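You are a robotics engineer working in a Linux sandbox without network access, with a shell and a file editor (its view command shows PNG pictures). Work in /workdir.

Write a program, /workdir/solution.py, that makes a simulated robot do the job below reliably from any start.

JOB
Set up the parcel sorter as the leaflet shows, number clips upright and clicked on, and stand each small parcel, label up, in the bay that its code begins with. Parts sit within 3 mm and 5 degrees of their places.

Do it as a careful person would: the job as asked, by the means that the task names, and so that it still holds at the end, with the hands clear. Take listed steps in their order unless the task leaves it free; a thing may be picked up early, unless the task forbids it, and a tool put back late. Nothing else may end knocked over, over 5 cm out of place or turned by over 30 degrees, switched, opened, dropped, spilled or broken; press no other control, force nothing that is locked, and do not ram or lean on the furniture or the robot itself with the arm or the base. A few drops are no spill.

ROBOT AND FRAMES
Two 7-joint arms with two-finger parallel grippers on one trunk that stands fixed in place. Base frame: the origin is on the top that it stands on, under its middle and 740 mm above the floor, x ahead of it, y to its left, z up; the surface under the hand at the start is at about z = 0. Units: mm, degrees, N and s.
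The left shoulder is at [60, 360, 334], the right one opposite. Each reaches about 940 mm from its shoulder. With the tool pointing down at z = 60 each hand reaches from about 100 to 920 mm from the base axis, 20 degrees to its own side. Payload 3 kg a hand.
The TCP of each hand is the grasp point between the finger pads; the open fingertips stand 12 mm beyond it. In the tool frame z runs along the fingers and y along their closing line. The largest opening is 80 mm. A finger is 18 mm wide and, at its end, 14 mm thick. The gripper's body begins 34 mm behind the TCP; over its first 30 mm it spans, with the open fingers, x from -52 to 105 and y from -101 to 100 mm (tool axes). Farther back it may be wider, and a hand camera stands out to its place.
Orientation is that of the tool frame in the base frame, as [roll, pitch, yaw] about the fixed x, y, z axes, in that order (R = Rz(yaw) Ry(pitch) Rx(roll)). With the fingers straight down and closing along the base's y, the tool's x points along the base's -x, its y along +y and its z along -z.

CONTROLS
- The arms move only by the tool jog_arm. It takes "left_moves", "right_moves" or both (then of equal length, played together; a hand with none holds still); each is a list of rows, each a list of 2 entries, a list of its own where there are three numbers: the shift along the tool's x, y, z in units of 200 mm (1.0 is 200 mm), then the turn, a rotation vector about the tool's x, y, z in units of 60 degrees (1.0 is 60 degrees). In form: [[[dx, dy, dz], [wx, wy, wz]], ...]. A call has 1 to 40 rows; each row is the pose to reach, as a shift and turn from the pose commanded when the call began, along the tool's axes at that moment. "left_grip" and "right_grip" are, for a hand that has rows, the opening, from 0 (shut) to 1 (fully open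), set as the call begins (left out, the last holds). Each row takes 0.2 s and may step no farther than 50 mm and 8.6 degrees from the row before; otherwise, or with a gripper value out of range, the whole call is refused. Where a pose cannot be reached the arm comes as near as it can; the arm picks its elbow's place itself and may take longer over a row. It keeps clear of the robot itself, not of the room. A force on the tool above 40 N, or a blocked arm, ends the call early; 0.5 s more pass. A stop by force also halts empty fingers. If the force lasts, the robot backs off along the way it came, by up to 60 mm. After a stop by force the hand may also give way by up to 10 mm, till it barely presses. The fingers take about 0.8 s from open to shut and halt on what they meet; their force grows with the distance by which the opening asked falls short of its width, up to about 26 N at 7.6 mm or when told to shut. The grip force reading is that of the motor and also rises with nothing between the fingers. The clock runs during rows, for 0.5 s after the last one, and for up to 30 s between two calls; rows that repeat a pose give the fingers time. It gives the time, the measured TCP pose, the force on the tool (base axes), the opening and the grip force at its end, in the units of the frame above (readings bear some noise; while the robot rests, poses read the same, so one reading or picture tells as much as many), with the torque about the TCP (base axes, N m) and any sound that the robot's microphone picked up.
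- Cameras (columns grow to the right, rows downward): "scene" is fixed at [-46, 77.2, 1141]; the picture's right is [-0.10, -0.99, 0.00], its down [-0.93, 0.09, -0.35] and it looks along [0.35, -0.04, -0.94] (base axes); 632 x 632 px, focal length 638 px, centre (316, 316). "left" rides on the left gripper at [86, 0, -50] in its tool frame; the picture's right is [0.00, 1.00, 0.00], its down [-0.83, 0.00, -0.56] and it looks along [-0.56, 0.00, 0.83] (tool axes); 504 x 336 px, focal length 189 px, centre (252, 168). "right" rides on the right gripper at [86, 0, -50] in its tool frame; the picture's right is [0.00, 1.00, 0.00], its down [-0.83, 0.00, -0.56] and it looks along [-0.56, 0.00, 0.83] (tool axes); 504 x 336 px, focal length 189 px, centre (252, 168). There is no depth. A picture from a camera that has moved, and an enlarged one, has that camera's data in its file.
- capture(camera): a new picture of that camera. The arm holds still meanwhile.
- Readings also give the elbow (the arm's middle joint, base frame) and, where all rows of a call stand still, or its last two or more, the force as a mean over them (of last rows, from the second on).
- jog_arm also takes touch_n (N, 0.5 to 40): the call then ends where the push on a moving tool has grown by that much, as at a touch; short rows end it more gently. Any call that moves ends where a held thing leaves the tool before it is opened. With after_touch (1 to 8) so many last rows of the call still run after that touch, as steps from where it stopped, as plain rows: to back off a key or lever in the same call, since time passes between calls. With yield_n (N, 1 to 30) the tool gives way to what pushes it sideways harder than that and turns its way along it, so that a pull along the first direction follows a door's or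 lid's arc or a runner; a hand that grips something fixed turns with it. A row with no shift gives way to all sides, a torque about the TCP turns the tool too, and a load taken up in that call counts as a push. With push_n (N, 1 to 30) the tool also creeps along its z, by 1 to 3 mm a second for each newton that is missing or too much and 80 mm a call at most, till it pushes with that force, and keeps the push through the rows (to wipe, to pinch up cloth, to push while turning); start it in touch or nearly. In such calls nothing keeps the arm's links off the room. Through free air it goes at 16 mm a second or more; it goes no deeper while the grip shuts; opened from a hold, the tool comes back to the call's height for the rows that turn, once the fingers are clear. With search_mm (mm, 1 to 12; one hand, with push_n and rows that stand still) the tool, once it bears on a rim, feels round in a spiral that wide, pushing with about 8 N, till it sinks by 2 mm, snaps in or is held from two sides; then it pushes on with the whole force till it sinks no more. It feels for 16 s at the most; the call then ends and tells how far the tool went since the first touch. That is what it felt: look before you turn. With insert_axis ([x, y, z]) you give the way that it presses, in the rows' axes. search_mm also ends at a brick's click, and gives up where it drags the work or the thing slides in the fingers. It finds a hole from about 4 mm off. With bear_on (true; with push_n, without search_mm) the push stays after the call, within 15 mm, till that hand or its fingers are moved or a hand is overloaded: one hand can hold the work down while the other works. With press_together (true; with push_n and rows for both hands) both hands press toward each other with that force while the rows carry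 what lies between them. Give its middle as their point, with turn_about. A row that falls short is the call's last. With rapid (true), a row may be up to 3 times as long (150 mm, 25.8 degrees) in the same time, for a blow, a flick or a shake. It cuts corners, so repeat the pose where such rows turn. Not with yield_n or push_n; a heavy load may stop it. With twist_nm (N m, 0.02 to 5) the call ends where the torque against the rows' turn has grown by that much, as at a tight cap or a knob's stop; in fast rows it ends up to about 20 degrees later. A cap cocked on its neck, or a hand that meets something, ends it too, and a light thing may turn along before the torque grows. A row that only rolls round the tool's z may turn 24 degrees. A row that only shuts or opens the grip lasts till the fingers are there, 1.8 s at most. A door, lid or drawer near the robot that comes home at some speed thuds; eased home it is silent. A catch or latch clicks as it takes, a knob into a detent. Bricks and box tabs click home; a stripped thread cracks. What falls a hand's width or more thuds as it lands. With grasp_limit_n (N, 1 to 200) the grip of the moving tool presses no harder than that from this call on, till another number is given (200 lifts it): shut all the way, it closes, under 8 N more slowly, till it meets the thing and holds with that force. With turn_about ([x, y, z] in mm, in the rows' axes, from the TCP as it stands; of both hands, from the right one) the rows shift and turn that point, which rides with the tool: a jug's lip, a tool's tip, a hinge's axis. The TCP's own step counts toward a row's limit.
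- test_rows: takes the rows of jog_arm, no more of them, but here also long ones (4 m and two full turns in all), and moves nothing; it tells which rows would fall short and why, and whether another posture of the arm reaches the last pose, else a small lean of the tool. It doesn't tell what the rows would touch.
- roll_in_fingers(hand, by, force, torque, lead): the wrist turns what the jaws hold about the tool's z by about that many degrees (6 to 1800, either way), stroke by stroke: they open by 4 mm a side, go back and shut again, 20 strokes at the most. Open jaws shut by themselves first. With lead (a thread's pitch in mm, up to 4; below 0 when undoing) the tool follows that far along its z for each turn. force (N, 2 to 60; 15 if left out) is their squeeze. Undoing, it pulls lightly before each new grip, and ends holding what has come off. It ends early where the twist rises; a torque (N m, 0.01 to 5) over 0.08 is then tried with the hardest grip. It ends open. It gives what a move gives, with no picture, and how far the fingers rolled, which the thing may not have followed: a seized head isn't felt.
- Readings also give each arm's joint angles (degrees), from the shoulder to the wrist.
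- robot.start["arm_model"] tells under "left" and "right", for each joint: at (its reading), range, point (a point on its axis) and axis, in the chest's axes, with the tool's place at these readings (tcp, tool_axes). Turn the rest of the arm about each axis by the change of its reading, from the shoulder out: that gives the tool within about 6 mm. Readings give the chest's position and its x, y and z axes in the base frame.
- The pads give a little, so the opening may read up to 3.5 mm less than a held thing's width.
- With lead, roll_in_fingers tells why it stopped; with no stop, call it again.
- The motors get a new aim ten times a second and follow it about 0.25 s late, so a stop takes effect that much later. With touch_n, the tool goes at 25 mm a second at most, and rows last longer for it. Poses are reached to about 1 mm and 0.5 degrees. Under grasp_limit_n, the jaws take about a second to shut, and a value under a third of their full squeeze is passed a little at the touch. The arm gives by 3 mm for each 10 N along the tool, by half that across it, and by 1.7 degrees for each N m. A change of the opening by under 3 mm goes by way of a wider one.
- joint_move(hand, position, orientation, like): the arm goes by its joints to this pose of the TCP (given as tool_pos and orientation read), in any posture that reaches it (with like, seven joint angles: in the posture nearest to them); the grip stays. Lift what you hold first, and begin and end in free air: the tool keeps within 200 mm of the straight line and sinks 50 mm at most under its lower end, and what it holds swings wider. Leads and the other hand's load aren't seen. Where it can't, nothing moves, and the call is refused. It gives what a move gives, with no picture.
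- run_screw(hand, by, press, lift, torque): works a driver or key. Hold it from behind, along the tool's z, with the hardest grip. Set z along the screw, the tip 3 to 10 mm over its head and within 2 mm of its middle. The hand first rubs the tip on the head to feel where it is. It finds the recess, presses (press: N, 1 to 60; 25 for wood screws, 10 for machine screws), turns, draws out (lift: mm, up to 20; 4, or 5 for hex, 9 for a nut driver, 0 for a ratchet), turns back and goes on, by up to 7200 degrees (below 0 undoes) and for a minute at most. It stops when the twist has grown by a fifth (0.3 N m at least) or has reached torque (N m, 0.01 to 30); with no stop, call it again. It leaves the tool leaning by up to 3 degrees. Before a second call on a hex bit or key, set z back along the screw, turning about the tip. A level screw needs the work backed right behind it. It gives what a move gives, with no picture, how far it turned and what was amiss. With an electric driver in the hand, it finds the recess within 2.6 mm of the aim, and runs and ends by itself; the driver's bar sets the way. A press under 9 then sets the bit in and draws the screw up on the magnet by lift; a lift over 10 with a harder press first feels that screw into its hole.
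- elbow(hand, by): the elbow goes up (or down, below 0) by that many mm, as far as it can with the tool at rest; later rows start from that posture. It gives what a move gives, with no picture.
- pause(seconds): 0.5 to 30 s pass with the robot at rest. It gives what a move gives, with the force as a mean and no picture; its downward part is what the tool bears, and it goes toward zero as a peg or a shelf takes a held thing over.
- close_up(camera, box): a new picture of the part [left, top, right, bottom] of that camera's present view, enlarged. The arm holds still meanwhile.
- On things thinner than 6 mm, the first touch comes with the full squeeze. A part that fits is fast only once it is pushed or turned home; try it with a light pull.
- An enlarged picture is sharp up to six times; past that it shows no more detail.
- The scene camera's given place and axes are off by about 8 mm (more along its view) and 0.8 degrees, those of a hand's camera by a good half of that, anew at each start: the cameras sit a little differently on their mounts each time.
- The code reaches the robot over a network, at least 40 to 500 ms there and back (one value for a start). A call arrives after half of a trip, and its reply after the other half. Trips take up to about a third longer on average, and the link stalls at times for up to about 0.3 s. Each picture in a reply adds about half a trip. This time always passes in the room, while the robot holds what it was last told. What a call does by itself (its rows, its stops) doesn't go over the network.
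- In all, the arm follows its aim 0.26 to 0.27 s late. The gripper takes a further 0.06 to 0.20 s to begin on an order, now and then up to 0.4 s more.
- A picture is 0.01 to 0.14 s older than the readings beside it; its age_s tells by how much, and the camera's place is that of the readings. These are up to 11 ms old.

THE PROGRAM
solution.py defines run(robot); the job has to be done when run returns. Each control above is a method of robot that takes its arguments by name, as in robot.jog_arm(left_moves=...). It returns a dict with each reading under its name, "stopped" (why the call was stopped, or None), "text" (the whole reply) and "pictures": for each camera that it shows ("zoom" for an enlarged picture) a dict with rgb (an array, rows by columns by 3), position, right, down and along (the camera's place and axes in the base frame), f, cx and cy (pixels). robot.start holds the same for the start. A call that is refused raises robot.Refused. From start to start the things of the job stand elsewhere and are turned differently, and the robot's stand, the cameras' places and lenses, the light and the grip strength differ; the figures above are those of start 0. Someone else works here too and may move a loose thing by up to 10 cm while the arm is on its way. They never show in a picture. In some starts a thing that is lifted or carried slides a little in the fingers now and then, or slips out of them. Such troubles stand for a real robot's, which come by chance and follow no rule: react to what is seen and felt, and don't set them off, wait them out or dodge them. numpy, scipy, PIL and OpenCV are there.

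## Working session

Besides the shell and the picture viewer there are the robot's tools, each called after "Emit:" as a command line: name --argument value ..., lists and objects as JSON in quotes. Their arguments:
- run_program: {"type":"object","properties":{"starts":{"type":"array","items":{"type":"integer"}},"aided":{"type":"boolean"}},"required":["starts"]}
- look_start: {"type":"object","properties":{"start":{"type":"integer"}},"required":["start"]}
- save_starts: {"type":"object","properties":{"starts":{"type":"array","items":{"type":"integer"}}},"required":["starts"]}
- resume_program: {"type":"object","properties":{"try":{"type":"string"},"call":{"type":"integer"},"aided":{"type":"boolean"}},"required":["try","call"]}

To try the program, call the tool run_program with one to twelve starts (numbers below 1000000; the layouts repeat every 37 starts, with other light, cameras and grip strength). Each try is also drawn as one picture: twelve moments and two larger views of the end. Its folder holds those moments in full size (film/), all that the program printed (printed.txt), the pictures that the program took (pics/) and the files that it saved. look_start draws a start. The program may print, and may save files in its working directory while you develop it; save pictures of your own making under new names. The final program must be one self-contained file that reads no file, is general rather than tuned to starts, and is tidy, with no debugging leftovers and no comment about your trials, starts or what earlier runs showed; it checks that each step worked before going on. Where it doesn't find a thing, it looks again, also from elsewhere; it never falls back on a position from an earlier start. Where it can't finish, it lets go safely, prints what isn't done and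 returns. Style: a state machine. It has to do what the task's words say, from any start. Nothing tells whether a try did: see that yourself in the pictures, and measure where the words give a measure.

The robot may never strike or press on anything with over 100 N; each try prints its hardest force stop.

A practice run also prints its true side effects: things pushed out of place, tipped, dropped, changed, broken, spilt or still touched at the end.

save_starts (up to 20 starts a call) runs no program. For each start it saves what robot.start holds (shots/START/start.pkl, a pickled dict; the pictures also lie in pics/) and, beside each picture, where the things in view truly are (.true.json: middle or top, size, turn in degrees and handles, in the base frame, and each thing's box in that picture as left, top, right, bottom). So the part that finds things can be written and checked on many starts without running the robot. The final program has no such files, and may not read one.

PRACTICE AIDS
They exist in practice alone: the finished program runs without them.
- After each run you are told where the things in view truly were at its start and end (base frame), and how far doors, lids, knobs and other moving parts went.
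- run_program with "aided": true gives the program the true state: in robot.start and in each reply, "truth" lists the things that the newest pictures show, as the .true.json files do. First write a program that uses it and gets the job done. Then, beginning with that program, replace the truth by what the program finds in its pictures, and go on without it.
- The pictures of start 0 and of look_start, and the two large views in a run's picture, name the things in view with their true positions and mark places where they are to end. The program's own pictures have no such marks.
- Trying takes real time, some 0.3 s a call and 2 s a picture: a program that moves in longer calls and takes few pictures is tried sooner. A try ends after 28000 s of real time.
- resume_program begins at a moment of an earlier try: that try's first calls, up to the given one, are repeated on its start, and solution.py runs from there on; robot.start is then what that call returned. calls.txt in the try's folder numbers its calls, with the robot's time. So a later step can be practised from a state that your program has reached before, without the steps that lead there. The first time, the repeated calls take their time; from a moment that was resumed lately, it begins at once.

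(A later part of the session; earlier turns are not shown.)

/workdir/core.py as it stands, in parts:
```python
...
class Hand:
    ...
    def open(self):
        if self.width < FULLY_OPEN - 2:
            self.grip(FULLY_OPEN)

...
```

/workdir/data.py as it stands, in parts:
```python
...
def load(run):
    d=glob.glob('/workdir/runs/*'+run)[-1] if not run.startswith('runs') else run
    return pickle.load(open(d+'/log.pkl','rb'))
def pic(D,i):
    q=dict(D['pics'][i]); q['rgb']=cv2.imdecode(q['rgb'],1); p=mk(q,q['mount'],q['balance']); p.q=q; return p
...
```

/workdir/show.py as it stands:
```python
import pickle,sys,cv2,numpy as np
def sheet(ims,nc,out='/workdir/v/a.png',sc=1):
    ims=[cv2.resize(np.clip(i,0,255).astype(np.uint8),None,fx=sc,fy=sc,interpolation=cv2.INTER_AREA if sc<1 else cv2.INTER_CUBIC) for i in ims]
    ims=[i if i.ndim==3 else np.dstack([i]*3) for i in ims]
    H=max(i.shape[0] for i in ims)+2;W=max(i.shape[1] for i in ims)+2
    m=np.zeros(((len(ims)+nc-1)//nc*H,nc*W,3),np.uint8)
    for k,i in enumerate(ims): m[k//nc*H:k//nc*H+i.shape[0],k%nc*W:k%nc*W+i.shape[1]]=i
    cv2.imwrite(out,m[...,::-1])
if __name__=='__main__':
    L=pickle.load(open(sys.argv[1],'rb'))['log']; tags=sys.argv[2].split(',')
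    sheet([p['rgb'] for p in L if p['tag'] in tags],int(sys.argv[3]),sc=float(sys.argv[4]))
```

```bash
cd /workdir; cat src/f_edges.py src/g_looks.py src/h_mover.py
```

```text
# ---------------------------------------------------------------------------- matching outlines to pictures

# Turns red, green and blue into brightness and two (magnified) measures of colour.
OPPONENT = np.array([[1, 1, 1], [4.2, -4.2, 0], [2.4, 2.4, -4.8]], np.float32).T


def contrast(inside, outside):
    """How two colours differ, whatever the exposure."""
    inside, outside = np.asarray(inside, np.float32), np.asarray(outside, np.float32)
    return (inside - outside) @ OPPONENT / ((inside + outside).sum(-1, keepdims=True) + 20)


def likeness(seen, expected):
    """1 where a contrast is as expected, 0 where there is none and -1 where it is reversed."""
    size = norm(expected, axis=-1)
    return (seen * expected).sum(-1) / (size * np.maximum(norm(seen, axis=-1), size / 2))


class Edges:
    """Samples of a thing's outlines, in named groups. Seen from outside, the inside is on an edge's left."""

    def __init__(self, play=0.6):
        self.play = play  # how far the real outlines may stray from these
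        self.rows, self.groups = np.zeros((0, 5, 3)), np.zeros(0, "U16")

    def line(self, group, a, b, normal, change, step, beyond=(0, 0, 0)):
        length = norm(b - a)
        count = max(1, round(length / step))
        rows = [(a + (b - a) * (k + 0.5) / count, (b - a) / length, normal, beyond, change) for k in range(count)]
        self.rows, self.groups = np.concatenate([self.rows, rows]), np.r_[self.groups, [group] * count]

    def outline(self, group, frame, polygon, change, step):
        """A closed outline in the frame's xy plane."""
        points = apply(frame, np.c_[polygon, np.zeros(len(polygon))])
        for a, b in zip(points, np.roll(points, -1, 0)):
            self.line(group, a, b, frame[:3, Z], change, step)

    def digit(self, group, frame, number, height, change):
        for polygon in DIGITS[number]:
            self.outline(group, frame, np.reshape(polygon, (-1, 2)) * height / 200, change, height / 5)

    def silhouette(self, group, size, rounding, change, step):
        """The rounded edges of a box; each counts only where its other face is turned away."""
        for normal, beyond in itertools.product(np.r_[np.eye(3), -np.eye(3)], repeat=2):
            along = np.cross(normal, beyond)
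            if along.any():
                a, b = ((normal + beyond + end * along) * (size / 2 - rounding) for end in (-1, 1))
                self.line(group, a, b, normal, change, step, beyond * rounding)

    def only(self, *groups, every=1):
        part, keep = Edges(self.play), np.isin(self.groups, groups)
        part.rows, part.groups = self.rows[keep][::every], self.groups[keep][::every]
        return part

    def facing(self, picture, at):
        """For the samples that face the camera: their indices, points and inward directions in the picture."""
        points, along, normal, beyond, _ = self.rows.transpose(1, 0, 2)
        sight = apply(inverse(at), picture.camera[:3, 3]) - points
        sight /= norm(sight, axis=1, keepdims=True)
        least = np.where(beyond.any(1), 0, 0.2)
        index = np.flatnonzero(((sight * normal).sum(1) > least) & ((sight * beyond).sum(1) <= 0))
        outward = np.cross(along, sight)
        points = points + outward * (norm(beyond, axis=1) / (norm(outward, axis=1) + 1e-9))[:, None]
        pixels = picture.project(apply(at, points[index]))
        tangent = picture.project(apply(at, points[index] + 0.1 * along[index])) - pixels
        return index, points[index], tangent[:, ::-1] * (1, -1) / (norm(tangent, axis=1, keepdims=True) + 1e-9)

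    def profiles(self, picture, at, reach, gap):
        """The contrast across each visible sample, at whole pixels up to reach on either side of it."""
        samples = self.facing(picture, at)
        index, points, inward = (column[picture.shows(apply(at, samples[1]))] for column in samples)
        steps = np.arange(-reach - gap, reach + gap + 1)
        colours = picture.colours(picture.project(apply(at, points))[:, None] + inward[:, None] * steps[:, None])
        return index, points, inward, contrast(colours[:, 2 * gap:], colours[:, :-2 * gap])

    def agreement(self, picture, at):
        """For each group that is mostly in view, how well the picture bears it out."""
        play, fine, gap = (int(np.clip(round(mm * picture.scale(at)), 1, 8)) for mm in (self.play, 0.5, 0.8))
        index, _, _, seen = self.profiles(picture, at, play, gap)
        scores = likeness(seen, self.rows[index, 4:])
        groups, facing = self.groups[index], self.groups[self.facing(picture, at)[0]]
        scores = np.where(groups == "digit", scores[:, play - fine:play + fine + 1].max(1), scores.max(1))
        return {group: scores[groups == group].mean() for group in np.unique(groups)
                if (groups == group).sum() > 0.3 * (facing == group).sum()}

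    def scan(self, picture, poses, shifts, gap, keep=3):
        """The poses that match best when each is tried at each shift; gap is the slack in mm."""
        found = []
        for at in poses:
            index, points, inward = self.facing(picture, at)
            if not len(index):
                continue
            pixels = picture.project(apply(at, points) + shifts[:, None])
            across = inward * gap * picture.scale(at)
            seen = contrast(picture.colours(pixels + across), picture.colours(pixels - across))
            scores = (likeness(seen, self.rows[index, 4].astype(np.float32)) * picture.clear(pixels)).mean(1)
            found.append((scores.max(), shifted(at, shifts[scores.argmax()])))
        chosen = []
        for _, at in sorted(found, key=lambda entry: -entry[0]):
            if len(chosen) < keep and all(max(difference(at, other)) > 20 for other in chosen):
                chosen.append(at)
        return chosen

    def align(self, pictures, place, spread, reach):
        """The numbers for which place(numbers, picture) lays the outlines on the pictures' edges.

        They are expected within spread of zero; edges are sought up to reach (mm) away.
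        """
        spread = np.asarray(spread, float)
        numbers = np.zeros(len(spread))
        for share in (1, 0.7, 0.45, 0.3, 0.15, 0.1):
            slopes, misses, weights, plays = [], [], [], []
            for picture in pictures:
                at = place(numbers, picture)
                span = max(2, int(np.ceil(reach * share * picture.scale(at))))
                index, points, inward, seen = self.profiles(picture, at, span + 1, 1 + (picture.scale(at) > 1.5))
                expected = self.rows[index, 4:]
                response = (seen * expected).sum(-1) / (expected ** 2).sum(-1)
                steps = np.arange(-span, span + 1)
                best = 1 + (response[:, 1:-1] * (1 - 0.5 * (steps / span) ** 2)).argmax(1)
                before, peak, after = (response[np.arange(len(best)), best + k] for k in (-1, 0, 1))
                vertex = (after - before) / np.maximum(2 * (2 * peak - before - after), 1e-6)
                misses.append(best - span - 1 + np.clip(vertex, -1, 1))
                weights.append(np.clip(peak * 4, 0, 1) ** 2)
                plays.append(np.full(len(index), max(0.6, span / 4)))
                nudged = np.array([place(numbers + step, picture) for step in np.eye(len(spread)) * 0.01])
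                moves = picture.project(apply(nudged, points)) - picture.project(apply(at, points))
                slopes.append((moves * inward).sum(-1).T / 0.01)
            slopes, misses, weights, plays = map(np.concatenate, (slopes, misses, weights, plays))
            step = np.zeros(len(spread))
            for slack in (4, 2, 1, 1):
                trust = weights / ((slack * plays) ** 2 + (misses - slopes @ step) ** 2)
                step = np.linalg.solve(slopes.T * trust @ slopes + np.diag(spread ** -2.0),
                                       slopes.T * trust @ misses - numbers / spread ** 2)
            numbers += step
        return numbers

    def settle(self, picture, at, reach, spread=(20, 20, 0.01, 0.01, 0.01, 20)):
        """A pose refined by a shift and a turn along the base's axes; by default it stays level."""
        def place(six, _=None):
            return shifted(twist(six) @ pose(rotation=at[:3, :3]), at[:3, 3])

        return place(self.align([picture], place, spread, reach))


# ---------------------------------------------------------------------------- what the things look like

# Outlines of the bold digits on tray, clips and labels: x, y, x, y ... for a height of 200.
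DIGITS = {
    1: [(-11, 100, -61, 67, -61, 36, -13, 66, -13, -70, -62, -70, -62, -100, 73, -100, 73, -70, 27, -70, 27, 100)],
    2: [(-37, 95, -64, 68, -69, 46, -29, 44, -22, 62, -3, 71, 15, 66, 24, 45, 17, 25, -35, -22, -60, -52, -70, -72,
         -70, -99, 69, -99, 69, -67, -23, -67, -4, -42, 32, -14, 54, 10, 66, 42, 60, 74, 44, 92, 21, 101, -14, 102)],
    3: [(-9, 104, -40, 95, -63, 75, -69, 49, -32, 45, -23, 66, -5, 72, 17, 66, 23, 45, 14, 25, -24, 19, -24, -13,
         12, -16, 27, -35, 24, -57, -1, -68, -23, -61, -34, -41, -74, -45, -66, -73, -50, -90, -26, -99, 14, -101,
         48, -89, 68, -60, 71, -37, 62, -15, 29, 4, 57, 22, 65, 48, 59, 76, 44, 92, 21, 102)],
    4: [(53, 100, 8, 100, -76, -29, -76, -59, 14, -59, 14, -100, 53, -100, 53, -59, 79, -59, 79, -30, 53, -30),
        (14, 62, 14, -30, -42, -30)],
    5: [(-58, 100, -65, -10, -29, -12, -13, 0, 5, 1, 23, -10, 31, -33, 17, -63, -7, -68, -33, -46, -71, -50, -53, -84,
         -28, -97, 9, -100, 49, -85, 67, -61, 73, -32, 67, -3, 48, 23, 13, 35, -24, 27, -22, 70, 58, 70, 58, 100)],
    6: [(-12, 102, -51, 76, -65, 46, -70, 13, -70, -25, -63, -59, -47, -82, -22, -98, 12, -102, 36, -95, 57, -78,
         69, -50, 70, -23, 58, 9, 29, 28, -2, 29, -30, 12, -26, 43, -19, 59, -3, 70, 18, 65, 27, 50, 63, 59, 53, 83,
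         16, 103), (-8, -2, 18, -6, 29, -31, 22, -61, 3, -70, -21, -57, -28, -26)]}

# Colours, at an exposure that shows the bench as BENCH.
BENCH, WHITE, INK, CARD, PAPER = (135, 135, 135), (232, 232, 235), (50, 48, 45), (135, 112, 68), (165, 160, 152)
COLOURS = {1: (185, 50, 48), 2: (215, 108, 35), 3: (205, 173, 35), 4: (50, 133, 70), 5: (45, 90, 178), 6: (108, 60, 155)}
SURE = 0.62  # the least agreement at which a thing counts as seen

# The turns that leave a box's shape as it is.
FLIPS = [pose(rotation=rotation) for rotation in (np.eye(3), turn(Z, 180), turn(X, 180), turn(Y, 180))]


def rectangle(x0, x1, y0, y1):
    return [(x0, y0), (x1, y0), (x1, y1), (x0, y1)]


def tray_edges():
    edges = Edges()
    for number, (x, y) in BAYS.items():
        edges.digit(str(number), flat(x, y, FLOOR, -90), number, 36.7, contrast(BENCH, INK) * 0.8)
    return edges


def leaflet_edges():
    """The leaflet's three darkest drawings, and the rim of its sheet."""
    edges, sheet = Edges(1.5), pose(rotation=turn(Y, -LEAFLET_LEAN) @ turn(Z, -90))
    drawings = {"tray": [(-195, 201), (-117, 181), (-104, 213), (-182, 230)], "above": rectangle(110.4, 192.5, 46, 86.5),
                "sorter": [(6, 66), (83, 46.5), (96, 79), (19, 97)]}
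    for group, polygon in drawings.items():
        edges.outline(group, sheet, polygon, contrast(INK, PAPER), 6)
    edges.outline("sheet", sheet, rectangle(-210, 210, 0, 297), contrast(PAPER, BENCH), 20)
    return edges


@lru_cache(None)
def part_edges(part):
    edges, (length, width, height) = Edges(1.8 if part.kind == "parcel" else 0.6), part.size
    top = pose((0, 0, height / 2))
    if part.kind == "clip":
        colour = COLOURS[part.number]
        edges.silhouette("shape", part.size, 2, contrast(np.multiply(colour, 0.8), BENCH), 2)
        edges.digit("digit", top, part.number, 13.2, contrast(INK if part.number in (2, 3) else WHITE, colour))
    elif part.kind == "parcel":
        edges.silhouette("shape", part.size, 3, contrast(np.multiply(CARD, 0.7), BENCH), 6)
        edges.outline("label", top @ pose((11.15, 0.2, -0.4)), rectangle(-28, 28, -18, 18), contrast(WHITE, CARD), 4)
        edges.digit("digit", top @ pose((-8.05, 1.55, -0.4)), part.number, 13.2, contrast(INK, WHITE))
        for quarter, (x, way) in itertools.product(range(4), ((4.4, -1), (21.9, 1))):
            face = turn(X, 90 * quarter)
            _, across, out = np.abs(face.T @ part.size) / 2
            a, b = (face @ (x - length / 2, end * way * (across - 3), out - 0.7) for end in (-1, 1))
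            edges.line("band", a, b, face[:, Z], contrast(COLOURS[part.number], CARD), 5)
    else:
        spans = [(-length / 2, -3.1), (3.1, length / 2)] if part.kind == "short divider" else [(-length / 2, length / 2)]
        change = contrast(WHITE, np.add(WHITE, BENCH) / 2)
        for x0, x1 in spans:
            ring = apply(top, np.c_[rectangle(x0, x1, -width / 2, width / 2), np.zeros(4)])
            for a, b in (ring[:2], ring[2:]):
                edges.line("rim", a, b, top[:3, Z], change, 4)
            for a, b, way in ((ring[1], ring[2], 1), (ring[3], ring[0], -1)):
                edges.line("ends", a + (b - a) * 0.15, b - (b - a) * 0.15, top[:3, Z], change, 0.8, (way * 0.01, 0, 0))
    return edges


def belief(part, pictures, at):
    """How well pictures bear out that the part is at this pose."""
    agreements = [part_edges(part).agreement(picture, at) for picture in pictures]
    best = {group: max(a.get(group, -1) for a in agreements) for a in agreements for group in a}
    scores = list(best.values()) or [0.0]
    if part.kind == "parcel" and "digit" in best:  # glare on a parcel's top can wipe out all but the print
        return (2 * best["digit"] + np.mean(scores)) / 3 - 0.15
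    return (np.mean(scores) + min(scores)) / 2


def marks(part):
    """The outlines that tell most exactly where an upright part is; parcels are dented and bulge."""
    return part_edges(part).only(*{"parcel": ("label", "digit", "band"), "clip": ("shape", "digit")}.get(part.kind, ["rim"]))


def colour_spots(picture, number):
    """Middles and areas (in pixels) of the patches that have the colour of a number."""
    hue, saturation, value = np.moveaxis(cv2.cvtColor(picture.rgb, cv2.COLOR_RGB2HSV), -1, 0)
    own_hue, own_saturation, _ = cv2.cvtColor(np.float32([[COLOURS[number]]]), cv2.COLOR_RGB2HSV)[0, 0]
    warm = number in (2, 3)  # these two are near the colour of cardboard and wood
    mask = (np.abs((hue - own_hue + 180) % 360 - 180) < (7.5 if warm else 18)) & (value > 25) & (picture.free > 0)
    mask &= saturation > own_saturation * (0.7 if warm else 0.5)
    _, _, stats, middles = cv2.connectedComponentsWithStats(cv2.dilate(mask.astype(np.uint8), np.ones((3, 3))))
    return list(zip(middles[1:], stats[1:, cv2.CC_STAT_AREA]))


def recognise(part, picture, spot, rests=RESTS[:1], level=0.0):
    """The likeliest pose of a clip or parcel whose colour shows at a pixel, and the belief in it."""
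    edges, parcel = part_edges(part), part.kind == "parcel"
    coarse = edges.only("shape", "label", "band", every=2)
    gap, slack, yaws = (3, 24, range(0, 360, 8)) if parcel else (2, 10, range(0, 180, 12))
    mark = np.array([13 - part.size[X] / 2 if parcel else 0, 0, 0])
    found = []
    for rest in rests:
        poses = []
        for rotation in turn(Z, yaws) @ rest:
            at = resting(part, rotation, 0, 0, level)
            middle = picture.at_height(spot, level + (at[Z, 3] - level) * 1.6) - rotation @ mark
            poses.append(shifted(at, middle * (1, 1, 0)))
        for at in coarse.scan(picture, poses, lattice(slack, slack, gap), gap, keep=2):
            at = coarse.settle(picture, at, 2 * gap)
            for flip in FLIPS[:1 if parcel else 2]:
                fitted = edges.settle(picture, at @ flip, gap)
                found.append((fitted, belief(part, [picture], fitted)))
    return max(found, key=lambda entry: entry[1], default=(None, 0.0))


# ---------------------------------------------------------------------------- moving about

class Mover:
    """Takes the arms from place to place."""

    def __init__(self, navigator):
        self.navigator, self.world, self.hands = navigator, navigator.world, navigator.hands

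    def travel(self, hand, joints):
        """Goes to a posture by the first clear way that the robot agrees to, and tells whether it got there."""
        for _ in range(3):
            start = hand.joints
            for way in self.navigator.routes(hand, joints, self.world.obstacles(without=[hand.part])):
                if all(hand.swing(stop) for stop in way):
                    return True
                if np.abs(hand.joints - start).max() > 2:
                    break
            else:
                break
        return False

    def park(self, hand, park):
        if hand.parked == park:
            return
        if not self.travel(hand, hand.arm.upright(*park)):
            other = self.navigator.other(hand)
            if not (any(self.travel(other, other.arm.upright(*aside)) for aside in PARKS)
                    and self.travel(hand, hand.arm.upright(*park))):
                raise Setback(f"there is no clear way to park the {hand.name} arm")
        hand.parked = park

    def go(self, stand):
        """Takes up a stance or a viewpoint."""
        hand, idle = stand.hand, self.navigator.other(stand.hand)
        sweep = idle.arm.spheres(np.linspace(idle.joints, idle.arm.upright(*stand.park), 8))
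        if idle.parked != stand.park and not hand.part and sphere_gap(sweep, hand.arm.spheres(hand.joints)).min() < 30:
            self.travel(hand, hand.arm.upright(*PARKS[0]))
        self.park(idle, stand.park)
        if not self.travel(hand, stand.joints):
            raise Setback(f"there is no clear way for the {hand.name} arm")

    def visit(self, viewpoints, cost):
        """Goes to the cheapest viewpoint that can be reached, and returns it, or None."""
        for viewpoint in sorted(viewpoints, key=cost)[:3]:
            try:
                self.go(viewpoint)
                return viewpoint
            except Setback:
                continue
        return None

    def overlook(self, target, distance, heading=0, slope=85):
        """Brings either hand's camera to look at a point; returns that hand, or None."""
        headings = heading + np.array([0, 30, -30, 60, -60, 120, -120, 180])
        viewpoints = [v for hand in self.hands for v in self.navigator.viewpoints(hand, target, distance, headings)]
        viewpoint = self.visit(viewpoints, lambda v: v.strain + abs(v.slope - slope) / 8
                               + angle_between(v.heading, heading) / 60 + 0.5 * (v.hand.parked is not None))
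        return viewpoint and viewpoint.hand
```

```bash
cd /workdir; cat src/e_transfer.py
```

```text
# ---------------------------------------------------------------------------- planning the transfers

CARRY_HEIGHT = {"short divider": 78, "long divider": 78, "clip": 84, "parcel": 98}  # of a part's foot
DIVIDER_LEAN = 7.0  # how far the long divider can lean in its holder
LEAFLET_GIVES = (0, 12, 26)  # how far the hand may ease the leaflet back to make room
PITCHES = {0: 0, 15: 1, -15: 1.2, 25: 2, -25: 2.4, 35: 3, -35: 4, 45: 4.5, -45: 5, 55: 6}  # of the tool, with their costs
PUSHER = 5.0  # the opening with which a part is pushed
DEAR = 11.0  # a transfer that costs more is only made if nothing better is found
AWKWARD = 10.0  # for a pick that costs more, it may be better to make room or to push the part first
HOPELESS = 20.0  # the cost that stands for no way at all
NEAR = 220.0  # parts that are closer together can be in the way of taking each other

# The turns that lay a box on each of its faces, upright first.
RESTS = [np.eye(3), turn(X, 90), turn(X, -90), turn(Y, 90), turn(Y, -90), turn(X, 180)]


@dataclass(eq=False)
class Grasp:
    tool: np.ndarray  # in the part's frame
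    width: float
    cost: float
    tip: np.ndarray = field(default_factory=pose)  # how the part moves as the fingers shut, in its frame
    exact: bool = True


@dataclass(eq=False)
class Stance:
    """How an arm stands to take or leave a part: it comes straight down from hover to tool."""
    hand: object
    tool: np.ndarray
    lift: float
    joints: np.ndarray
    park: tuple  # where the other arm waits
    opening: float
    cost: float

    @property
    def hover(self):
        return raised(self.tool, self.lift)


@dataclass(eq=False)
class Transfer:
    part: Part
    grasp: Grasp
    pick: Stance
    goal: np.ndarray
    put: Stance
    cost: float
    final: bool = False
    give: float = 0


def resting(part, rotation, x, y, level=0.0):
    return pose((x, y, level + np.abs(rotation[Z]) @ part.size / 2), rotation)


def turns_needed(part, rotation):
    """How many transfers it takes to stand a part upright; each turns it about the line between the fingers."""
    if rotation[Z, Z] > 0.7:
        return 0
    return 1 if abs(rotation[Z, X]) > 0.7 or (part.kind == "clip" and rotation[Z, Z] > -0.7) else 2


def grasps(part, at, few=False):
    """Ways to hold a part that rests at this pose, the most natural first; few leaves out the in-between ones."""
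    up_axis = np.argmax(np.abs(at[Z, :3]))
    up, height = np.eye(3)[up_axis] * np.sign(at[Z, up_axis]), part.size[up_axis]
    if part.is_divider:
        depths = {6: 0, 0: 0.5, -3: 1} if height > 10 else {-8.5: 0}
        offsets = {0: 0, 25: 1, 50: 2.5} if part.kind == "short divider" else {0: 0, 30: 1, 60: 3}
    elif part.kind == "clip":
        depths, offsets = {4: 0, 1.5: 0.3, -2: 1}, {0: 0, 5: 1}
    else:
        depths, offsets = {10: 0, 4: 0.3, 0: 0.6, -2.5: 1.2}, {0: 0, 6: 0.2, 18: 1.5, 30: 3}
    if few:
        depths, offsets = ({key: costs[key] for key in (min(costs), max(costs))} for costs in (depths, offsets))
    found = []
    for axis, side in itertools.product(range(3), (1, -1)):
        if axis == up_axis or part.size[axis] > FULLY_OPEN - 3:
            continue
        across = np.eye(3)[axis] * side
        level = np.column_stack([np.cross(up, across), across, -up])
        for depth, offset, pitch in itertools.product(depths, {*offsets, *(-o for o in offsets)}, PITCHES):
            if abs(offset) + 8 <= np.abs(level[:, X]) @ part.size / 2:
                tool = pose(up * (height / 2 - depth) + level[:, X] * offset, level @ turn(Y, pitch))
                found.append(Grasp(tool, part.size[axis], depths[depth] + offsets[abs(offset)] + PITCHES[pitch]))
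    if part.kind == "long divider" and up_axis == Z:
        foot = pose(-up * height / 2)
        found += [Grasp(g.tool, g.width, g.cost + 0.5, foot @ pose(rotation=turn(X, lean)) @ inverse(foot))
                  for g in found for lean in (DIVIDER_LEAN, -DIVIDER_LEAN)]
    return sorted(found, key=lambda grasp: grasp.cost)


def rough_grasps(part, at, step=15):
    """Grasps of a clip askew or off its middle, which do to get it out of a tight place."""
    found, top = [], at[Z, 3] + np.abs(at[Z, :3]) @ part.size / 2
    pitches = [pitch for pitch in PITCHES if abs(pitch) < 40 and part.kind == "clip"]
    for yaw, depth, pitch in itertools.product(range(0, 360, step), (4, -2), pitches):
        tool = inverse(at) @ flat(*at[:2, 3], top - depth, yaw) @ pose(rotation=DOWN @ turn(Y, pitch))
        found += [Grasp(tool, 24, 3 + abs(shift) / 15 + (depth < 0) + PITCHES[pitch], pose(tool[:3, Y] * shift), exact=False)
                  for shift in (0, 20, -20)]
    return sorted(found, key=lambda grasp: grasp.cost)


def pushers(part, at, way):
    """Tool poses behind a part from which the fingers can push it this way, with their costs, cheapest first."""
    top = at[Z, 3] + np.abs(at[Z, :3]) @ part.size / 2
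    behind = at[:3, 3] * (1, 1, 0) - way * (np.abs(way @ at[:3, :3]) @ part.size / 2 + 5)
    path, found = flat(*behind, np.degrees(np.arctan2(way[Y], way[X]))), []
    for tilt, towards, spin in itertools.product((0, 15, 30, 45, 60), range(0, 360, 30), range(0, 360, 30)):
        rotation = turn(Z, towards) @ turn(Y, tilt) @ turn(Z, spin - towards) @ DOWN
        fingers = finger_points(PUSHER) @ rotation.T
        height = max(max(top - 16, 2) - fingers[:, Z].min(), 5.5 - (PALM @ rotation[Z]).min())
        if (tilt or not towards) and height + fingers[:, Z].min() < top - 7:
            fingers = fingers[height + fingers[:, Z] < top + 2]
            ahead = fingers[:, X].max()
            front = fingers[fingers[:, X] > ahead - 2.5, Y]
            tool = path @ pose((-ahead, -(front.min() + front.max()) / 2, height), rotation)
            found.append((tool, tilt / 12 + 2 * max(0, 1 - np.ptp(front) / 24)))
    return sorted(found, key=lambda pusher: pusher[1])


class Planner:
    """Decides which part is moved next, with which grasp and to where."""

    def __init__(self, navigator):
        self.navigator, self.world, self.hands = navigator, navigator.world, navigator.hands

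    def room(self, part, at, tool, obstacles, plays=(9, 6, 4, 2.5, 1.5), least_gap=0.3, width=None):
        """The opening and a cost for tightness, or None where the gripper does not fit."""
        palm = apply(tool, PALM)
        if palm[:, Z].min() < 5 or apply(tool, finger_points(20))[:, Z].min() < 1.4:
            return None
        palm_gap = obstacles.clearance(palm, enough=14)
        if palm_gap < 2.5 or (np.abs(apply(inverse(at), palm)) < part.size / 2 + 3).all(1).any():
            return None
        if width is None:
            width = 2 * np.abs(apply(inverse(tool) @ at, corners(part.size))[:, Y]).max()
        options = []
        for play in plays:
            opening = round(min(width + 2 * play, FULLY_OPEN), 1)
            gap = obstacles.clearance(apply(tool, finger_points(opening)), enough=6)
            if gap > least_gap:
                tightness = (6 - gap) * 0.5 + max(0, min(6, plays[0]) - play) * 0.4
                options.append((tightness + 3 * max(0, least_gap + 1.2 - min(gap, play)), opening))
            if gap == 6:
                break
        if not options:
            return None
        cost, opening = min(options)
        return opening, cost + (14 - palm_gap) * 0.25

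    def stance(self, hand, part, at, tool, room, obstacles, limit, then=()):
        """How an arm can stand for a tool pose at a cost under the limit, or None."""
        opening, cost = room[0], room[1] + part.misgivings(hand, tool)
        usual = max(45, CARRY_HEIGHT[part.kind] - apply(at, corners(part.size))[:, Z].min())
        for lift, extra in ((usual, 0), (48, 1.5))[:1 + (usual > 55)]:
            tools = [raised(tool, lift), raised(tool, lift / 2), *then, tool]
            found = cost + extra < limit and self.navigator.posture(hand, tools, obstacles, limit - cost - extra)
            if found:
                joints, park, strain = found
                return Stance(hand, tool, lift, joints, park, opening, cost + extra + strain)
        return None

    def picks(self, part, at, grasp, obstacles, limit):
        """The stances, of either hand and under the limit, for taking a part with a grasp."""
        tool = at @ grasp.tip @ grasp.tool
        able = [hand for hand in self.hands if hand.within_reach(tool)]
        room = able and self.room(part, at, tool, obstacles)
        for hand in able if room else ():
            cost = room[1] + grasp.cost + 0.4 * (hand.parked is not None)
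            stance = self.stance(hand, part, at, tool, (room[0], cost), obstacles, limit)
            if stance:
                yield stance

    def easiest(self, part, at, candidates, obstacles, limit):
        """The cheapest grasp and stance under the limit, or None."""
        best = None
        for grasp in candidates:
            for stance in self.picks(part, at, grasp, obstacles, limit) if grasp.cost + 1 < limit else ():
                if stance.cost < limit:
                    best, limit = (grasp, stance), stance.cost
        return best

    def hardness(self, part, at, obstacles, limit=HOPELESS):
        """About the cost of the easiest pick, up to the limit."""
        pick = self.easiest(part, at, grasps(part, at, few=True) + rough_grasps(part, at, 30), obstacles, limit)
        return pick[1].cost if pick else limit

    def tightness(self, part, obstacles):
        """The cost of the easiest way to fit the part in its place."""
        place, least = part.places(self.world.tray)[0], HOPELESS
        for grasp, hand in itertools.product(grasps(part, place, few=True), self.hands):
            stance = grasp.cost + 0.5 < least and self.put(hand, part, place, grasp, obstacles, least - grasp.cost)
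            if stance:
                least = min(least, grasp.cost + stance.cost)
        return least

    def crowding(self, at):
        """A cost for lying near the arms' bases, the mast or the bench's front edge."""
        room = [norm(at[:2, 3] - hand.arm.shoulder[:2]) - 300 for hand in self.hands]
        return -np.minimum(0, room + [norm(at[:2, 3]) - 180, at[X, 3] - 130]).sum() / 20

    def put(self, hand, part, goal, grasp, obstacles, limit):
        tool = goal @ grasp.tool
        room = tool[Z, Z] < -0.5 and hand.within_reach(tool) and self.room(part, goal, tool, obstacles, (4, 2.5, 1.5), -1.5)
        return self.stance(hand, part, goal, tool, room, obstacles, limit) if room else None

    def cheapest(self, part, picks, goals, obstacles, limit):
        """The best transfer under the limit from one of the picks to one of the goals, or None."""
        best = None
        for (grasp, pick), goal in itertools.product(picks, goals):
            put = pick.cost < limit and self.put(pick.hand, part, goal, grasp, obstacles, limit - pick.cost)
            cost = pick.cost + put.cost + norm(put.joints - pick.joints) / 200 if put else np.inf
            if cost < limit:
                best, limit = Transfer(part, grasp, pick, goal, put, cost), cost
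        return best

    def direct(self, part, at, obstacles, limit=HOPELESS):
        """The best way to fit an upright part with a single grasp, or None."""
        best, places = None, part.places(self.world.tray)
        for grasp in grasps(part, at):
            if grasp.cost + 2.5 > limit:
                break
            picks = [(grasp, stance) for stance in self.picks(part, at, grasp, obstacles, limit)]
            transfer = self.cheapest(part, picks, places, obstacles, limit)
            if transfer:
                best, limit = replace(transfer, final=True), transfer.cost
        return best

    def free_spots(self, part):
        """Places on the table with room round them, the handiest first."""
        spots = lattice(220, 900, 20) + (380, 0, 0)
        gaps = self.world.obstacles([part]).add_columns(self.hands).clearance(spots[:, None], enough=130)
        gaps -= max(part.size) / 2
        reach = np.array([np.abs(norm(spots - hand.arm.shoulder * (1, 1, 0), axis=1) - 460) for hand in self.hands])
        scores = reach.min(0) / 150 + np.maximum(0, reach.max(0) - 200) / 150 - np.minimum(gaps, 85) / 25
        scores += (norm(spots - part.pose[:3, 3], axis=1) + norm(spots - self.world.tray[:3, 3], axis=1)) / 600
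        chosen = []
        for index in np.argsort(scores):
            if gaps[index] > 25 and len(chosen) < 6 and all(norm(spots[index] - spot) > 110 for spot in chosen):
                chosen.append(spots[index])
        return chosen

    def good_picks(self, part, obstacles):
        """The best pick of each sort, the cheapest first."""
        sorts, at = {}, part.pose
        picks = [(grasp, stance) for grasp in grasps(part, at) if grasp.cost < 8
                 for stance in self.picks(part, at, grasp, obstacles, HOPELESS)]
        rough = self.easiest(part, at, rough_grasps(part, at), obstacles, min([HOPELESS] + [s.cost for _, s in picks]))
        for grasp, stance in sorted(picks + [rough] * bool(rough), key=lambda pick: pick[1].cost):
            sort = (stance.hand, *np.round(grasp.tool[:3, Y]), *np.round(grasp.tool[:3, Z] * 3))
            sorts.setdefault(sort, (grasp, stance))
        return list(sorts.values())

    def aside(self, part, obstacles, onwards=True):
        """A transfer to a free spot; onwards, to one from which the part can be fitted or is nearer to upright."""
        picks, needed = self.good_picks(part, obstacles), turns_needed(part, part.pose)
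        rests = [rest for rest in RESTS if turns_needed(part, rest) == max(0, needed - 1)]
        best, least = None, 40
        for count, spot in enumerate(self.free_spots(part) if picks else ()):
            goals = [resting(part, turn(Z, yaw) @ rest, *spot[:2]) for yaw in range(0, 360, 45) for rest in rests]
            options = filter(None, (self.cheapest(part, picks, [goal], obstacles, least) for goal in goals))
            for transfer in sorted(options, key=lambda transfer: transfer.cost)[:4]:
                onward = self.direct(part, transfer.goal, obstacles, least - transfer.cost) if needed < 2 else None
                cost = transfer.cost + (onward.cost if onward else np.inf if onwards and needed < 2 else 12)
                if cost < least:
                    best, least = transfer, cost
            if best and (count > 1 or least < picks[0][1].cost + 7):
                break
        return best and replace(best, cost=least + 2)

    def pusher(self, part, way, distance, obstacles, limit):
        """The stance for a push, if there is one that costs less than the limit."""
        at, best = part.pose, None
        shifts = way * np.array([[0], [0.5], [1]]) * (distance + 5)
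        for tool, cost in pushers(part, at, way):
            if cost + 1 > limit:
                break
            rooms = (self.room(part, shifted(at, s), shifted(tool, s), obstacles, (PUSHER / 2,), width=0) for s in shifts)
            rooms, end = list(itertools.takewhile(bool, rooms)), shifted(tool, shifts[-1])
            for hand in self.hands if len(rooms) == len(shifts) else ():
                stance = hand.within_reach(end) and self.stance(hand, part, at, tool, (PUSHER, max(rooms)[1] + cost),
                                                                obstacles, limit, [raised(end, 40), end])
                if stance:
                    best, limit = stance, stance.cost
        return best

    def shove(self, part, obstacles, limit=np.inf):
        """A push along the table after which the part is easier to take; its cost includes that of taking it."""
        at, ends = part.pose, []
        fixed = self.world.obstacles([part]).add_columns(self.hands)
        skin = apply(at, box_surface(-part.size / 2, part.size / 2, 10))
        least_gap = min(4, fixed.clearance(skin) - 0.5)
        face = at[:3, np.argmin(np.abs(at[Z, :3]))] * (1, 1, 0)
        for angle in range(0, 360, 30):
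            way, askew = turn(Z, angle) @ face / norm(face), angle % 90 > 0
            for distance in (35, 70, 110)[:3 - askew]:
                goal = shifted(at, way * distance)
                if fixed.clearance(skin + way * distance) < least_gap or goal[X, 3] < min(at[X, 3] - 10, 90):
                    break
                cost = self.hardness(part, goal, obstacles) + self.crowding(goal) - self.crowding(at) + 2 * askew
                ends.append((cost + distance / 100, way, distance, goal))
        best = None
        for cost, way, distance, goal in sorted(ends, key=lambda end: end[0]):
            stance = self.pusher(part, way, distance, obstacles, min(2 * (limit - cost), HOPELESS))
            if stance:
                limit = cost + stance.cost / 2
                best = Transfer(part, None, stance, goal, replace(stance, tool=shifted(stance.tool, way * (distance + 5))), limit)
        return best

    def carry(self, part):
        """The best transfer that takes a part to its place, or to a spot from which it can get there."""
        world, found = self.world, []
        by_leaflet = norm(apply(inverse(world.leaflet), part.pose[:3, 3]) / (110, 330, np.inf), np.inf) < 1
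        for give, straight in itertools.product(LEAFLET_GIVES[:1 + 2 * by_leaflet], (True, False)):
            obstacles = world.obstacles([part], give)
            if straight:
                transfer = part.upright and self.direct(part, part.pose, obstacles)
            else:
                transfer = not part.is_divider and self.aside(part, obstacles)
            if transfer:
                found.append(replace(transfer, give=give, cost=transfer.cost + give / 8))
                if found[-1].cost < DEAR:
                    break
        return min(found, key=lambda transfer: transfer.cost, default=None)

    def clear_away(self, part):
        obstacles = self.world.obstacles([part])
        return self.aside(part, obstacles, onwards=False) or self.shove(part, obstacles)

    def make_room(self, part, site, measure, needed):
        """A transfer of a loose part that is in the way at a site, if that is worth it or needed."""
        loose = [other for other in self.world.parts
                 if not (other is part or other.done or other.is_divider or other.pose is None)]
        near = sorted((other for other in loose if difference(other.pose, site)[0] < NEAR),
                      key=lambda other: difference(other.pose, site)[0])
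        now = near and measure(self.world.obstacles([part]))
        for group in [[other] for other in near] + [near[:count] for count in range(2, len(near) + 1)]:
            gain = now - measure(self.world.obstacles([part, *group]))
            transfer = gain > 3 and self.clear_away(group[-1])
            if transfer and (needed or transfer.pick.cost / 2 + 2 < gain):
                return transfer
        return None

    def plan(self, part):
        """The next transfer on behalf of a part, or None."""
        place = part.places(self.world.tray)[0]
        helper = self.make_room(part, place, lambda obstacles: self.tightness(part, obstacles), False)
        transfer = helper or self.carry(part)
        if helper or (transfer and transfer.pick.cost < AWKWARD):
            return transfer
        helper = self.make_room(part, part.pose, lambda obstacles: self.hardness(part, part.pose, obstacles), not transfer)
        if not helper and not part.is_divider:
            helper = self.shove(part, self.world.obstacles([part]), transfer.pick.cost - 6 if transfer else np.inf)
        return helper or transfer

    def shut_in(self, part, others):
        """The other parts that are much harder to take once this one is in its place."""
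        place, found = part.places(self.world.tray)[0], []
        for other in others if not part.is_divider else ():
            if other is not part and other.pose is not None and difference(other.pose, place)[0] < NEAR:
                obstacles = self.world.obstacles([part, other])
                before = self.hardness(other, other.pose, obstacles)
                if self.hardness(other, other.pose, obstacles.add_box(place, part.size)) > max(before + 2, 6):
                    found.append(other)
        return found
```

```bash
cd /workdir; cat dev_log.py data.py pv.py tr.sh verdict.py; cat t.py | head -60; ls runs
```

```text
import pickle,time,traceback
_run=run
def run(robot):
    np.set_printoptions(precision=1,suppress=True,linewidth=200)
    out=open('trace.txt','w'); pics=[]; S=dict(n=0,t=0,truth=None); worlds=[]; keys=set()
    def say(*a): print(*a,file=out,flush=True)
    globals()['print']=lambda *a,file=None,flush=False:(__import__('builtins').print(*a,file=file,flush=flush),file or say('PRINT',*a))
    class Spy:
        Refused=robot.Refused; start=robot.start
        def __getattr__(s,n):
            def f(**k):
                S['n']+=1
                try: r=getattr(robot,n)(**k)
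                except robot.Refused as e: say('  #%d %s REFUSED %s'%(S['n'],n,str(e)[:90]),k.get('hand'),np.round(k.get('like',0)),[h.joints.round() for h in job.hands]); raise
                S['t']=r.get('t',S['t'])

                if n in('capture','close_up'):
                    h=[x for x in job.hands if x.name==k['camera']][0]
                    d=dict(list(r['pictures'].values())[0]); d['rgb']=cv2.imencode('.png',d['rgb'])[1]
                    d.update(hand=h.name,tool=h.tool,truth=r.get('truth'),width=h.width,mount=h.mount,balance=h.balance,held=h.held,part=str(h.part),call=S['n']); pics.append(d); S['truth']=r.get('truth')
                    say('  #%d pic%d %s'%(S['n'],len(pics)-1,n))
                elif n!='test_rows':
                    h=k.get('hand') or('left' if 'left_moves' in k else 'right')
                    say('  #%d t%.0f %s %s'%(S['n'],S['t'],n[:5],h[0]),np.array(r[h+'_tool_pos']),'w',r[h+'_width'],'F',np.array(r[h+'_ft_force']),'M',(np.array(r[h+'_moment'])*100).round().astype(int),{a:b for a,b in k.items() if a not in('hand','position','orientation','like') and 'moves' not in a} or '',(r['stopped'] or '')[:110],r.get('heard') or '',np.array(r[h+'_joint angles']).round().astype(int) if n=='joint_move' or r['stopped'] else '',*(('UNLIKE',np.round(k['like'])) if 'like' in k and np.abs(np.subtract(k['like'],r[h+'_joint angles'])).max()>10 else ()))
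                return r
            return f
    job=Job(Spy())
    def show(v):
        if isinstance(v,np.ndarray) and v.shape==(4,4): return 'P%s%s'%(v[:3,3],Rotation.from_matrix(v[:3,:3]).as_euler('xyz',degrees=True))
        if isinstance(v,Transfer): return 'T(%s %s grasp %s cost %.1f pick %.1f open %.0f put %.1f open %.0f goal %s)'%(v.part,v.pick.hand.name,v.grasp and show(v.grasp.tool),v.cost,v.pick.cost,v.pick.opening,v.put.cost,v.put.opening,show(v.goal))
        if isinstance(v,Hand): return v.name
        if isinstance(v,(Part,float,int,str,bool,np.bool_)) or v is None: return str(v)
        return ''
    def wrap(o,n):
        f=getattr(o,n)
        def g(*a,**k):
            t=time.process_time(); n0=S['n']
            try: r=f(*a,**k)
            except Setback as e:
                say(n,'SETBACK',e); raise
            say(n,*[show(x) for x in a],'->',show(r),'cpu%.1f'%(time.process_time()-t))
            if n in('confirm','held_pose') and S['truth'] and S['n']>n0:
                part=a[1] if n=='confirm' else a[0].part
                p=part.pose if n=='confirm' else a[0].tool@r
                t=min(S['truth'],key=lambda t:norm(t['centre']-p[:3,3]) if 'centre' in t else 1e9); say('    truth',t['name'],t['centre'],t.get('yaw'),t.get('tilt'),'err',p[:3,3]-t['centre'],*(('TRUE slide',(inverse(a[0].tool)@np.r_[t['centre'],1])[:3]-a[0].held[:3,3],'seen',untwist(r@inverse(a[1]))) if n=='held_pose' else ('off place',(inverse(part.places(job.world.tray,0)[0])@np.r_[t['centre'],1])[:3])))
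            if n=='calibrate' or n=='survey' and not worlds:
                W=job.world; say('    tray',show(W.tray),'leaflet',show(W.leaflet),*[untwist(h.mount) for h in job.hands])
                if n=='survey': say('    '+'; '.join('%s %s'%(p,'?' if p.pose is None else np.r_[p.pose[:3,3],yaw_of(p.pose)].round()) for p in W.parts)); worlds.append((W.tray,W.leaflet,[p.pose for p in W.parts]))
            return r
        setattr(o,n,g)
    for o,names in((job.eyes,'find_tray calibrate find_leaflet survey confirm held_pose find_again measure examine'),(job.planner,'plan'),(job.skills,'take put push set_down'),(job.planner,'clear_away')):
        for n in names.split():
            if hasattr(o,n): wrap(o,n)
    ww=winding_way
    def logged(*a):
        t=time.process_time(); r=ww(*a); say('WINDING',r and len(r),a[0].round(),a[1].round(),'cpu%.1f'%(time.process_time()-t)); return r
    globals()['winding_way']=logged
    try: job.run()
    except Exception: say(traceback.format_exc()); print(traceback.format_exc())
    print('calls',S['n'],'pics',len(pics),'t',S['t'])
    pickle.dump(dict(pics=pics,worlds=worlds,start={k:v for k,v in robot.start.items() if k!='pictures'}),open('log.pkl','wb'))
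from core import *
import pickle,glob,types
np.set_printoptions(precision=2,suppress=True,linewidth=170)
def runs(pat='runs/012_*'): 
    for d in sorted(glob.glob(pat)): yield d,pickle.load(open(d+'/log.pkl','rb'))
def named(D,n): return [t for t in D['truth'] if t['name']==n]
def tpose(t): return flat(*t['centre'],t['yaw'])
def rect(pic,T,w,h,k):
    g=np.stack(np.meshgrid(np.arange(-w/2,w/2,k),-np.arange(-h/2,h/2,k),[0]),-1)[:,:,0]
    uv=pic.project(g@T[:3,:3].T+T[:3,3]).astype(np.float32); return cv2.remap(pic.rgb,uv[...,0],uv[...,1],cv2.INTER_CUBIC)
def mk(p,mount=np.eye(4),bal=(1,1,1)):
    f=apply(p['tool'],finger_points(p['width'])); return Picture(p,types.SimpleNamespace(mount=mount,balance=bal),(f[::2],f[1::2]))
def draw(pic,E,at,col=(255,0,255),im=None):
    im=np.clip(pic.rgb*(.6+.4*pic.free[...,None]),0,255).astype(np.uint8).copy() if im is None else im
    for u,v in pic.project(apply(at,E.facing(pic,at)[1])):
        if 0<=u<im.shape[1]-1 and 0<=v<im.shape[0]-1: im[int(v+.5),int(u+.5)]=col
    return im
def load(run):
    d=glob.glob('/workdir/runs/*'+run)[-1] if not run.startswith('runs') else run
    return pickle.load(open(d+'/log.pkl','rb'))
def pic(D,i):
    q=dict(D['pics'][i]); q['rgb']=cv2.imdecode(q['rgb'],1); p=mk(q,q['mount'],q['balance']); p.q=q; return p
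class Fake:
    def __init__(s,D):
        s.start=dict(D['start']); s.start['pictures']=pickle.load(open('/workdir/shots/0/start.pkl','rb'))['pictures']
        z=pickle.load(open('/workdir/shots/0/start.pkl','rb'))
        for k in z:
            if k.startswith(('left_','right_')): s.start[k]=z[k]
def jobof(D,w=0):
    job=Job(Fake(D)); W=job.world; W.tray,W.leaflet,P=D['worlds'][w]; W.surveyed=True
    for p,a in zip(W.parts,P): p.pose=a
    return job
import sys
from data import *
from show import sheet
D=load(sys.argv[1]); sheet([cv2.putText(pic(D,int(i)).rgb.clip(0,255).astype(np.uint8),i,(5,20),0,.7,(255,0,255),2) for i in sys.argv[2].split(',')],int(sys.argv[3]) if len(sys.argv)>3 else 3,sc=float(sys.argv[4]) if len(sys.argv)>4 else 1)
#!/bin/bash
# tr.sh RUN pattern before after [max]
grep -v "NEW KEYS" runs/$1*/trace.txt | grep -n -m${5:-1} -B$3 -A$4 -E "$2" | cut -c1-${W:-190}
"""reads the pasted 'truly at the end' is not available in files; summarises traces instead"""
import sys,glob,re
for d in sorted(glob.glob('/workdir/runs/%s*'%sys.argv[1])):
    T=open(d+'/trace.txt').read()
    print(d.split('/')[-1],'L%d'%(int(d.split('start')[-1])%37),'refused',T.count('REFUSED'),'unlike',T.count('UNLIKE'),'winding',re.findall(r'WINDING (\S+).*cpu(\S+)',T),'cpu',sum(map(float,re.findall(r'^plan.*cpu([\d.]+)',T,re.M))))
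import re,glob,numpy as np
np.set_printoptions(precision=1,suppress=True,linewidth=200)
num=lambda s:np.array([float(x) for x in re.findall(r'-?\d+\.?\d*',s)])
R={'clip':[],'parcel':[]}
for f in sorted(glob.glob('runs/031*/trace.txt')+glob.glob('runs/02[14]*/trace.txt')):
    first=None; took=False
    for l in open(f):
        if l.startswith('plan'): took=False
        if l.startswith('take T'): took=True
        if 'TRUE slide' in l and 'seen' in l:
            t=num(l.split('TRUE slide')[1].split('seen')[0]); s=num(l.split('seen')[1]); k='clip' if 'clip' in l else 'parcel'
            if not took: first=t
            else:
                R[k].append(np.r_[t-first,s])
                if np.abs(t-first).max()>1.8 or np.abs(s[[0,2,4]]).max()>1.9: print(f[5:17],k,'true',t-first,'seen',s,l.split(']')[1][:12])
for k in R:
    A=np.array(R[k]); print(k,len(A),'median',np.median(A,0),'p90',np.percentile(np.abs(A),90,axis=0))
003_start14
004_start14
005_start4
006_start4
007_start4
008_start4
008_start41
009_start53
010_start42
011_start74
011_start95
012_start111
012_start112
012_start113
012_start114
012_start115
012_start116
012_start117
012_start118
012_start119
012_start120
012_start121
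012_start122
013_start123
013_start124
014_start123
015_start123
015_start124
016_start125
016_start126
016_start127
016_start128
016_start129
016_start130
016_start131
016_start132
016_start133
016_start134
016_start135
016_start136
017_start134
018_start134
019_start137
019_start138
019_start139
019_start140
020_start134
021_start111
021_start113
021_start127
022_start111
023_start129
024_start129
024_start141
024_start142
024_start146
025_start141
026_start129
027_start142
028_start114
028_start116
028_start127
028_start132
029_start132
030_start114
030_start116
030_start120
031_start148
031_start149
031_start150
031_start151
031_start152
031_start154
031_start155
031_start156
031_start158
031_start160
032_start149
033_start149
034_start149
035_start149
036_start149
037_start149
038_start149
039_start149
040_start149
```

```bash
cd /workdir; cat > t.py <<'E'
import sys
from data import *
from show import sheet
import re
# collect pairs of held pictures
pairs=[]
for d in sorted(glob.glob('runs/031*'))+sorted(glob.glob('runs/02[14]*')):
    if not glob.glob(d+'/log.pkl'): continue
    D=load(d); P=D['pics']; last=None
    for i,q in enumerate(P):
        if q['part']!='None' and 'divider' not in q['part']:
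            if last is not None and P[last]['part']==q['part'] and all(P[j]['part']==q['part'] for j in range(last,i)):
                pairs.append((d,last,i,q['part']))
            else: last=i
        else: last=None
print(len(pairs)); pickle.dump(pairs,open('pairs.pkl','wb'))
sel=[p for p in pairs if '031_start156' in p[0]]
print(sel)
D=load(sel[0][0]); ims=[]
for d,a,b,n in sel[:3]+sel[-3:]:
    for i in (a,b): ims.append(cv2.putText(pic(D,i).rgb.clip(0,255).astype(np.uint8),n+' '+str(i),(5,20),0,.7,(255,0,255),2))
sheet(ims,4,sc=.8)
E
python t.py
```

```text
318
[('runs/031_start156', 49, 50, 'clip 1'), ('runs/031_start156', 53, 54, 'clip 2'), ('runs/031_start156', 57, 58, 'clip 3'), ('runs/031_start156', 61, 62, 'clip 4'), ('runs/031_start156', 61, 63, 'clip 4'), ('runs/031_start156', 61, 64, 'clip 4'), ('runs/031_start156', 61, 65, 'clip 4'), ('runs/031_start156', 61, 66, 'clip 4'), ('runs/031_start156', 61, 67, 'clip 4'), ('runs/031_start156', 61, 68, 'clip 4'), ('runs/031_start156', 61, 69, 'clip 4'), ('runs/031_start156', 61, 70, 'clip 4'), ('runs/031_start156', 61, 71, 'clip 4'), ('runs/031_start156', 74, 75, 'clip 4'), ('runs/031_start156', 78, 79, 'clip 5'), ('runs/031_start156', 82, 83, 'clip 6'), ('runs/031_start156', 86, 87, 'clip 6'), ('runs/031_start156', 90, 91, 'parcel 1'), ('runs/031_start156', 94, 95, 'parcel 2'), ('runs/031_start156', 98, 99, 'parcel 3'), ('runs/031_start156', 102, 103, 'parcel 4'), ('runs/031_start156', 106, 107, 'parcel 5'), ('runs/031_start156', 112, 113, 'parcel 6'), ('runs/031_start156', 128, 129, 'parcel 1'), ('runs/031_start156', 132, 133, 'parcel 2'), ('runs/031_start156', 148, 149, 'parcel 4'), ('runs/031_start156', 164, 165, 'parcel 1')]
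```

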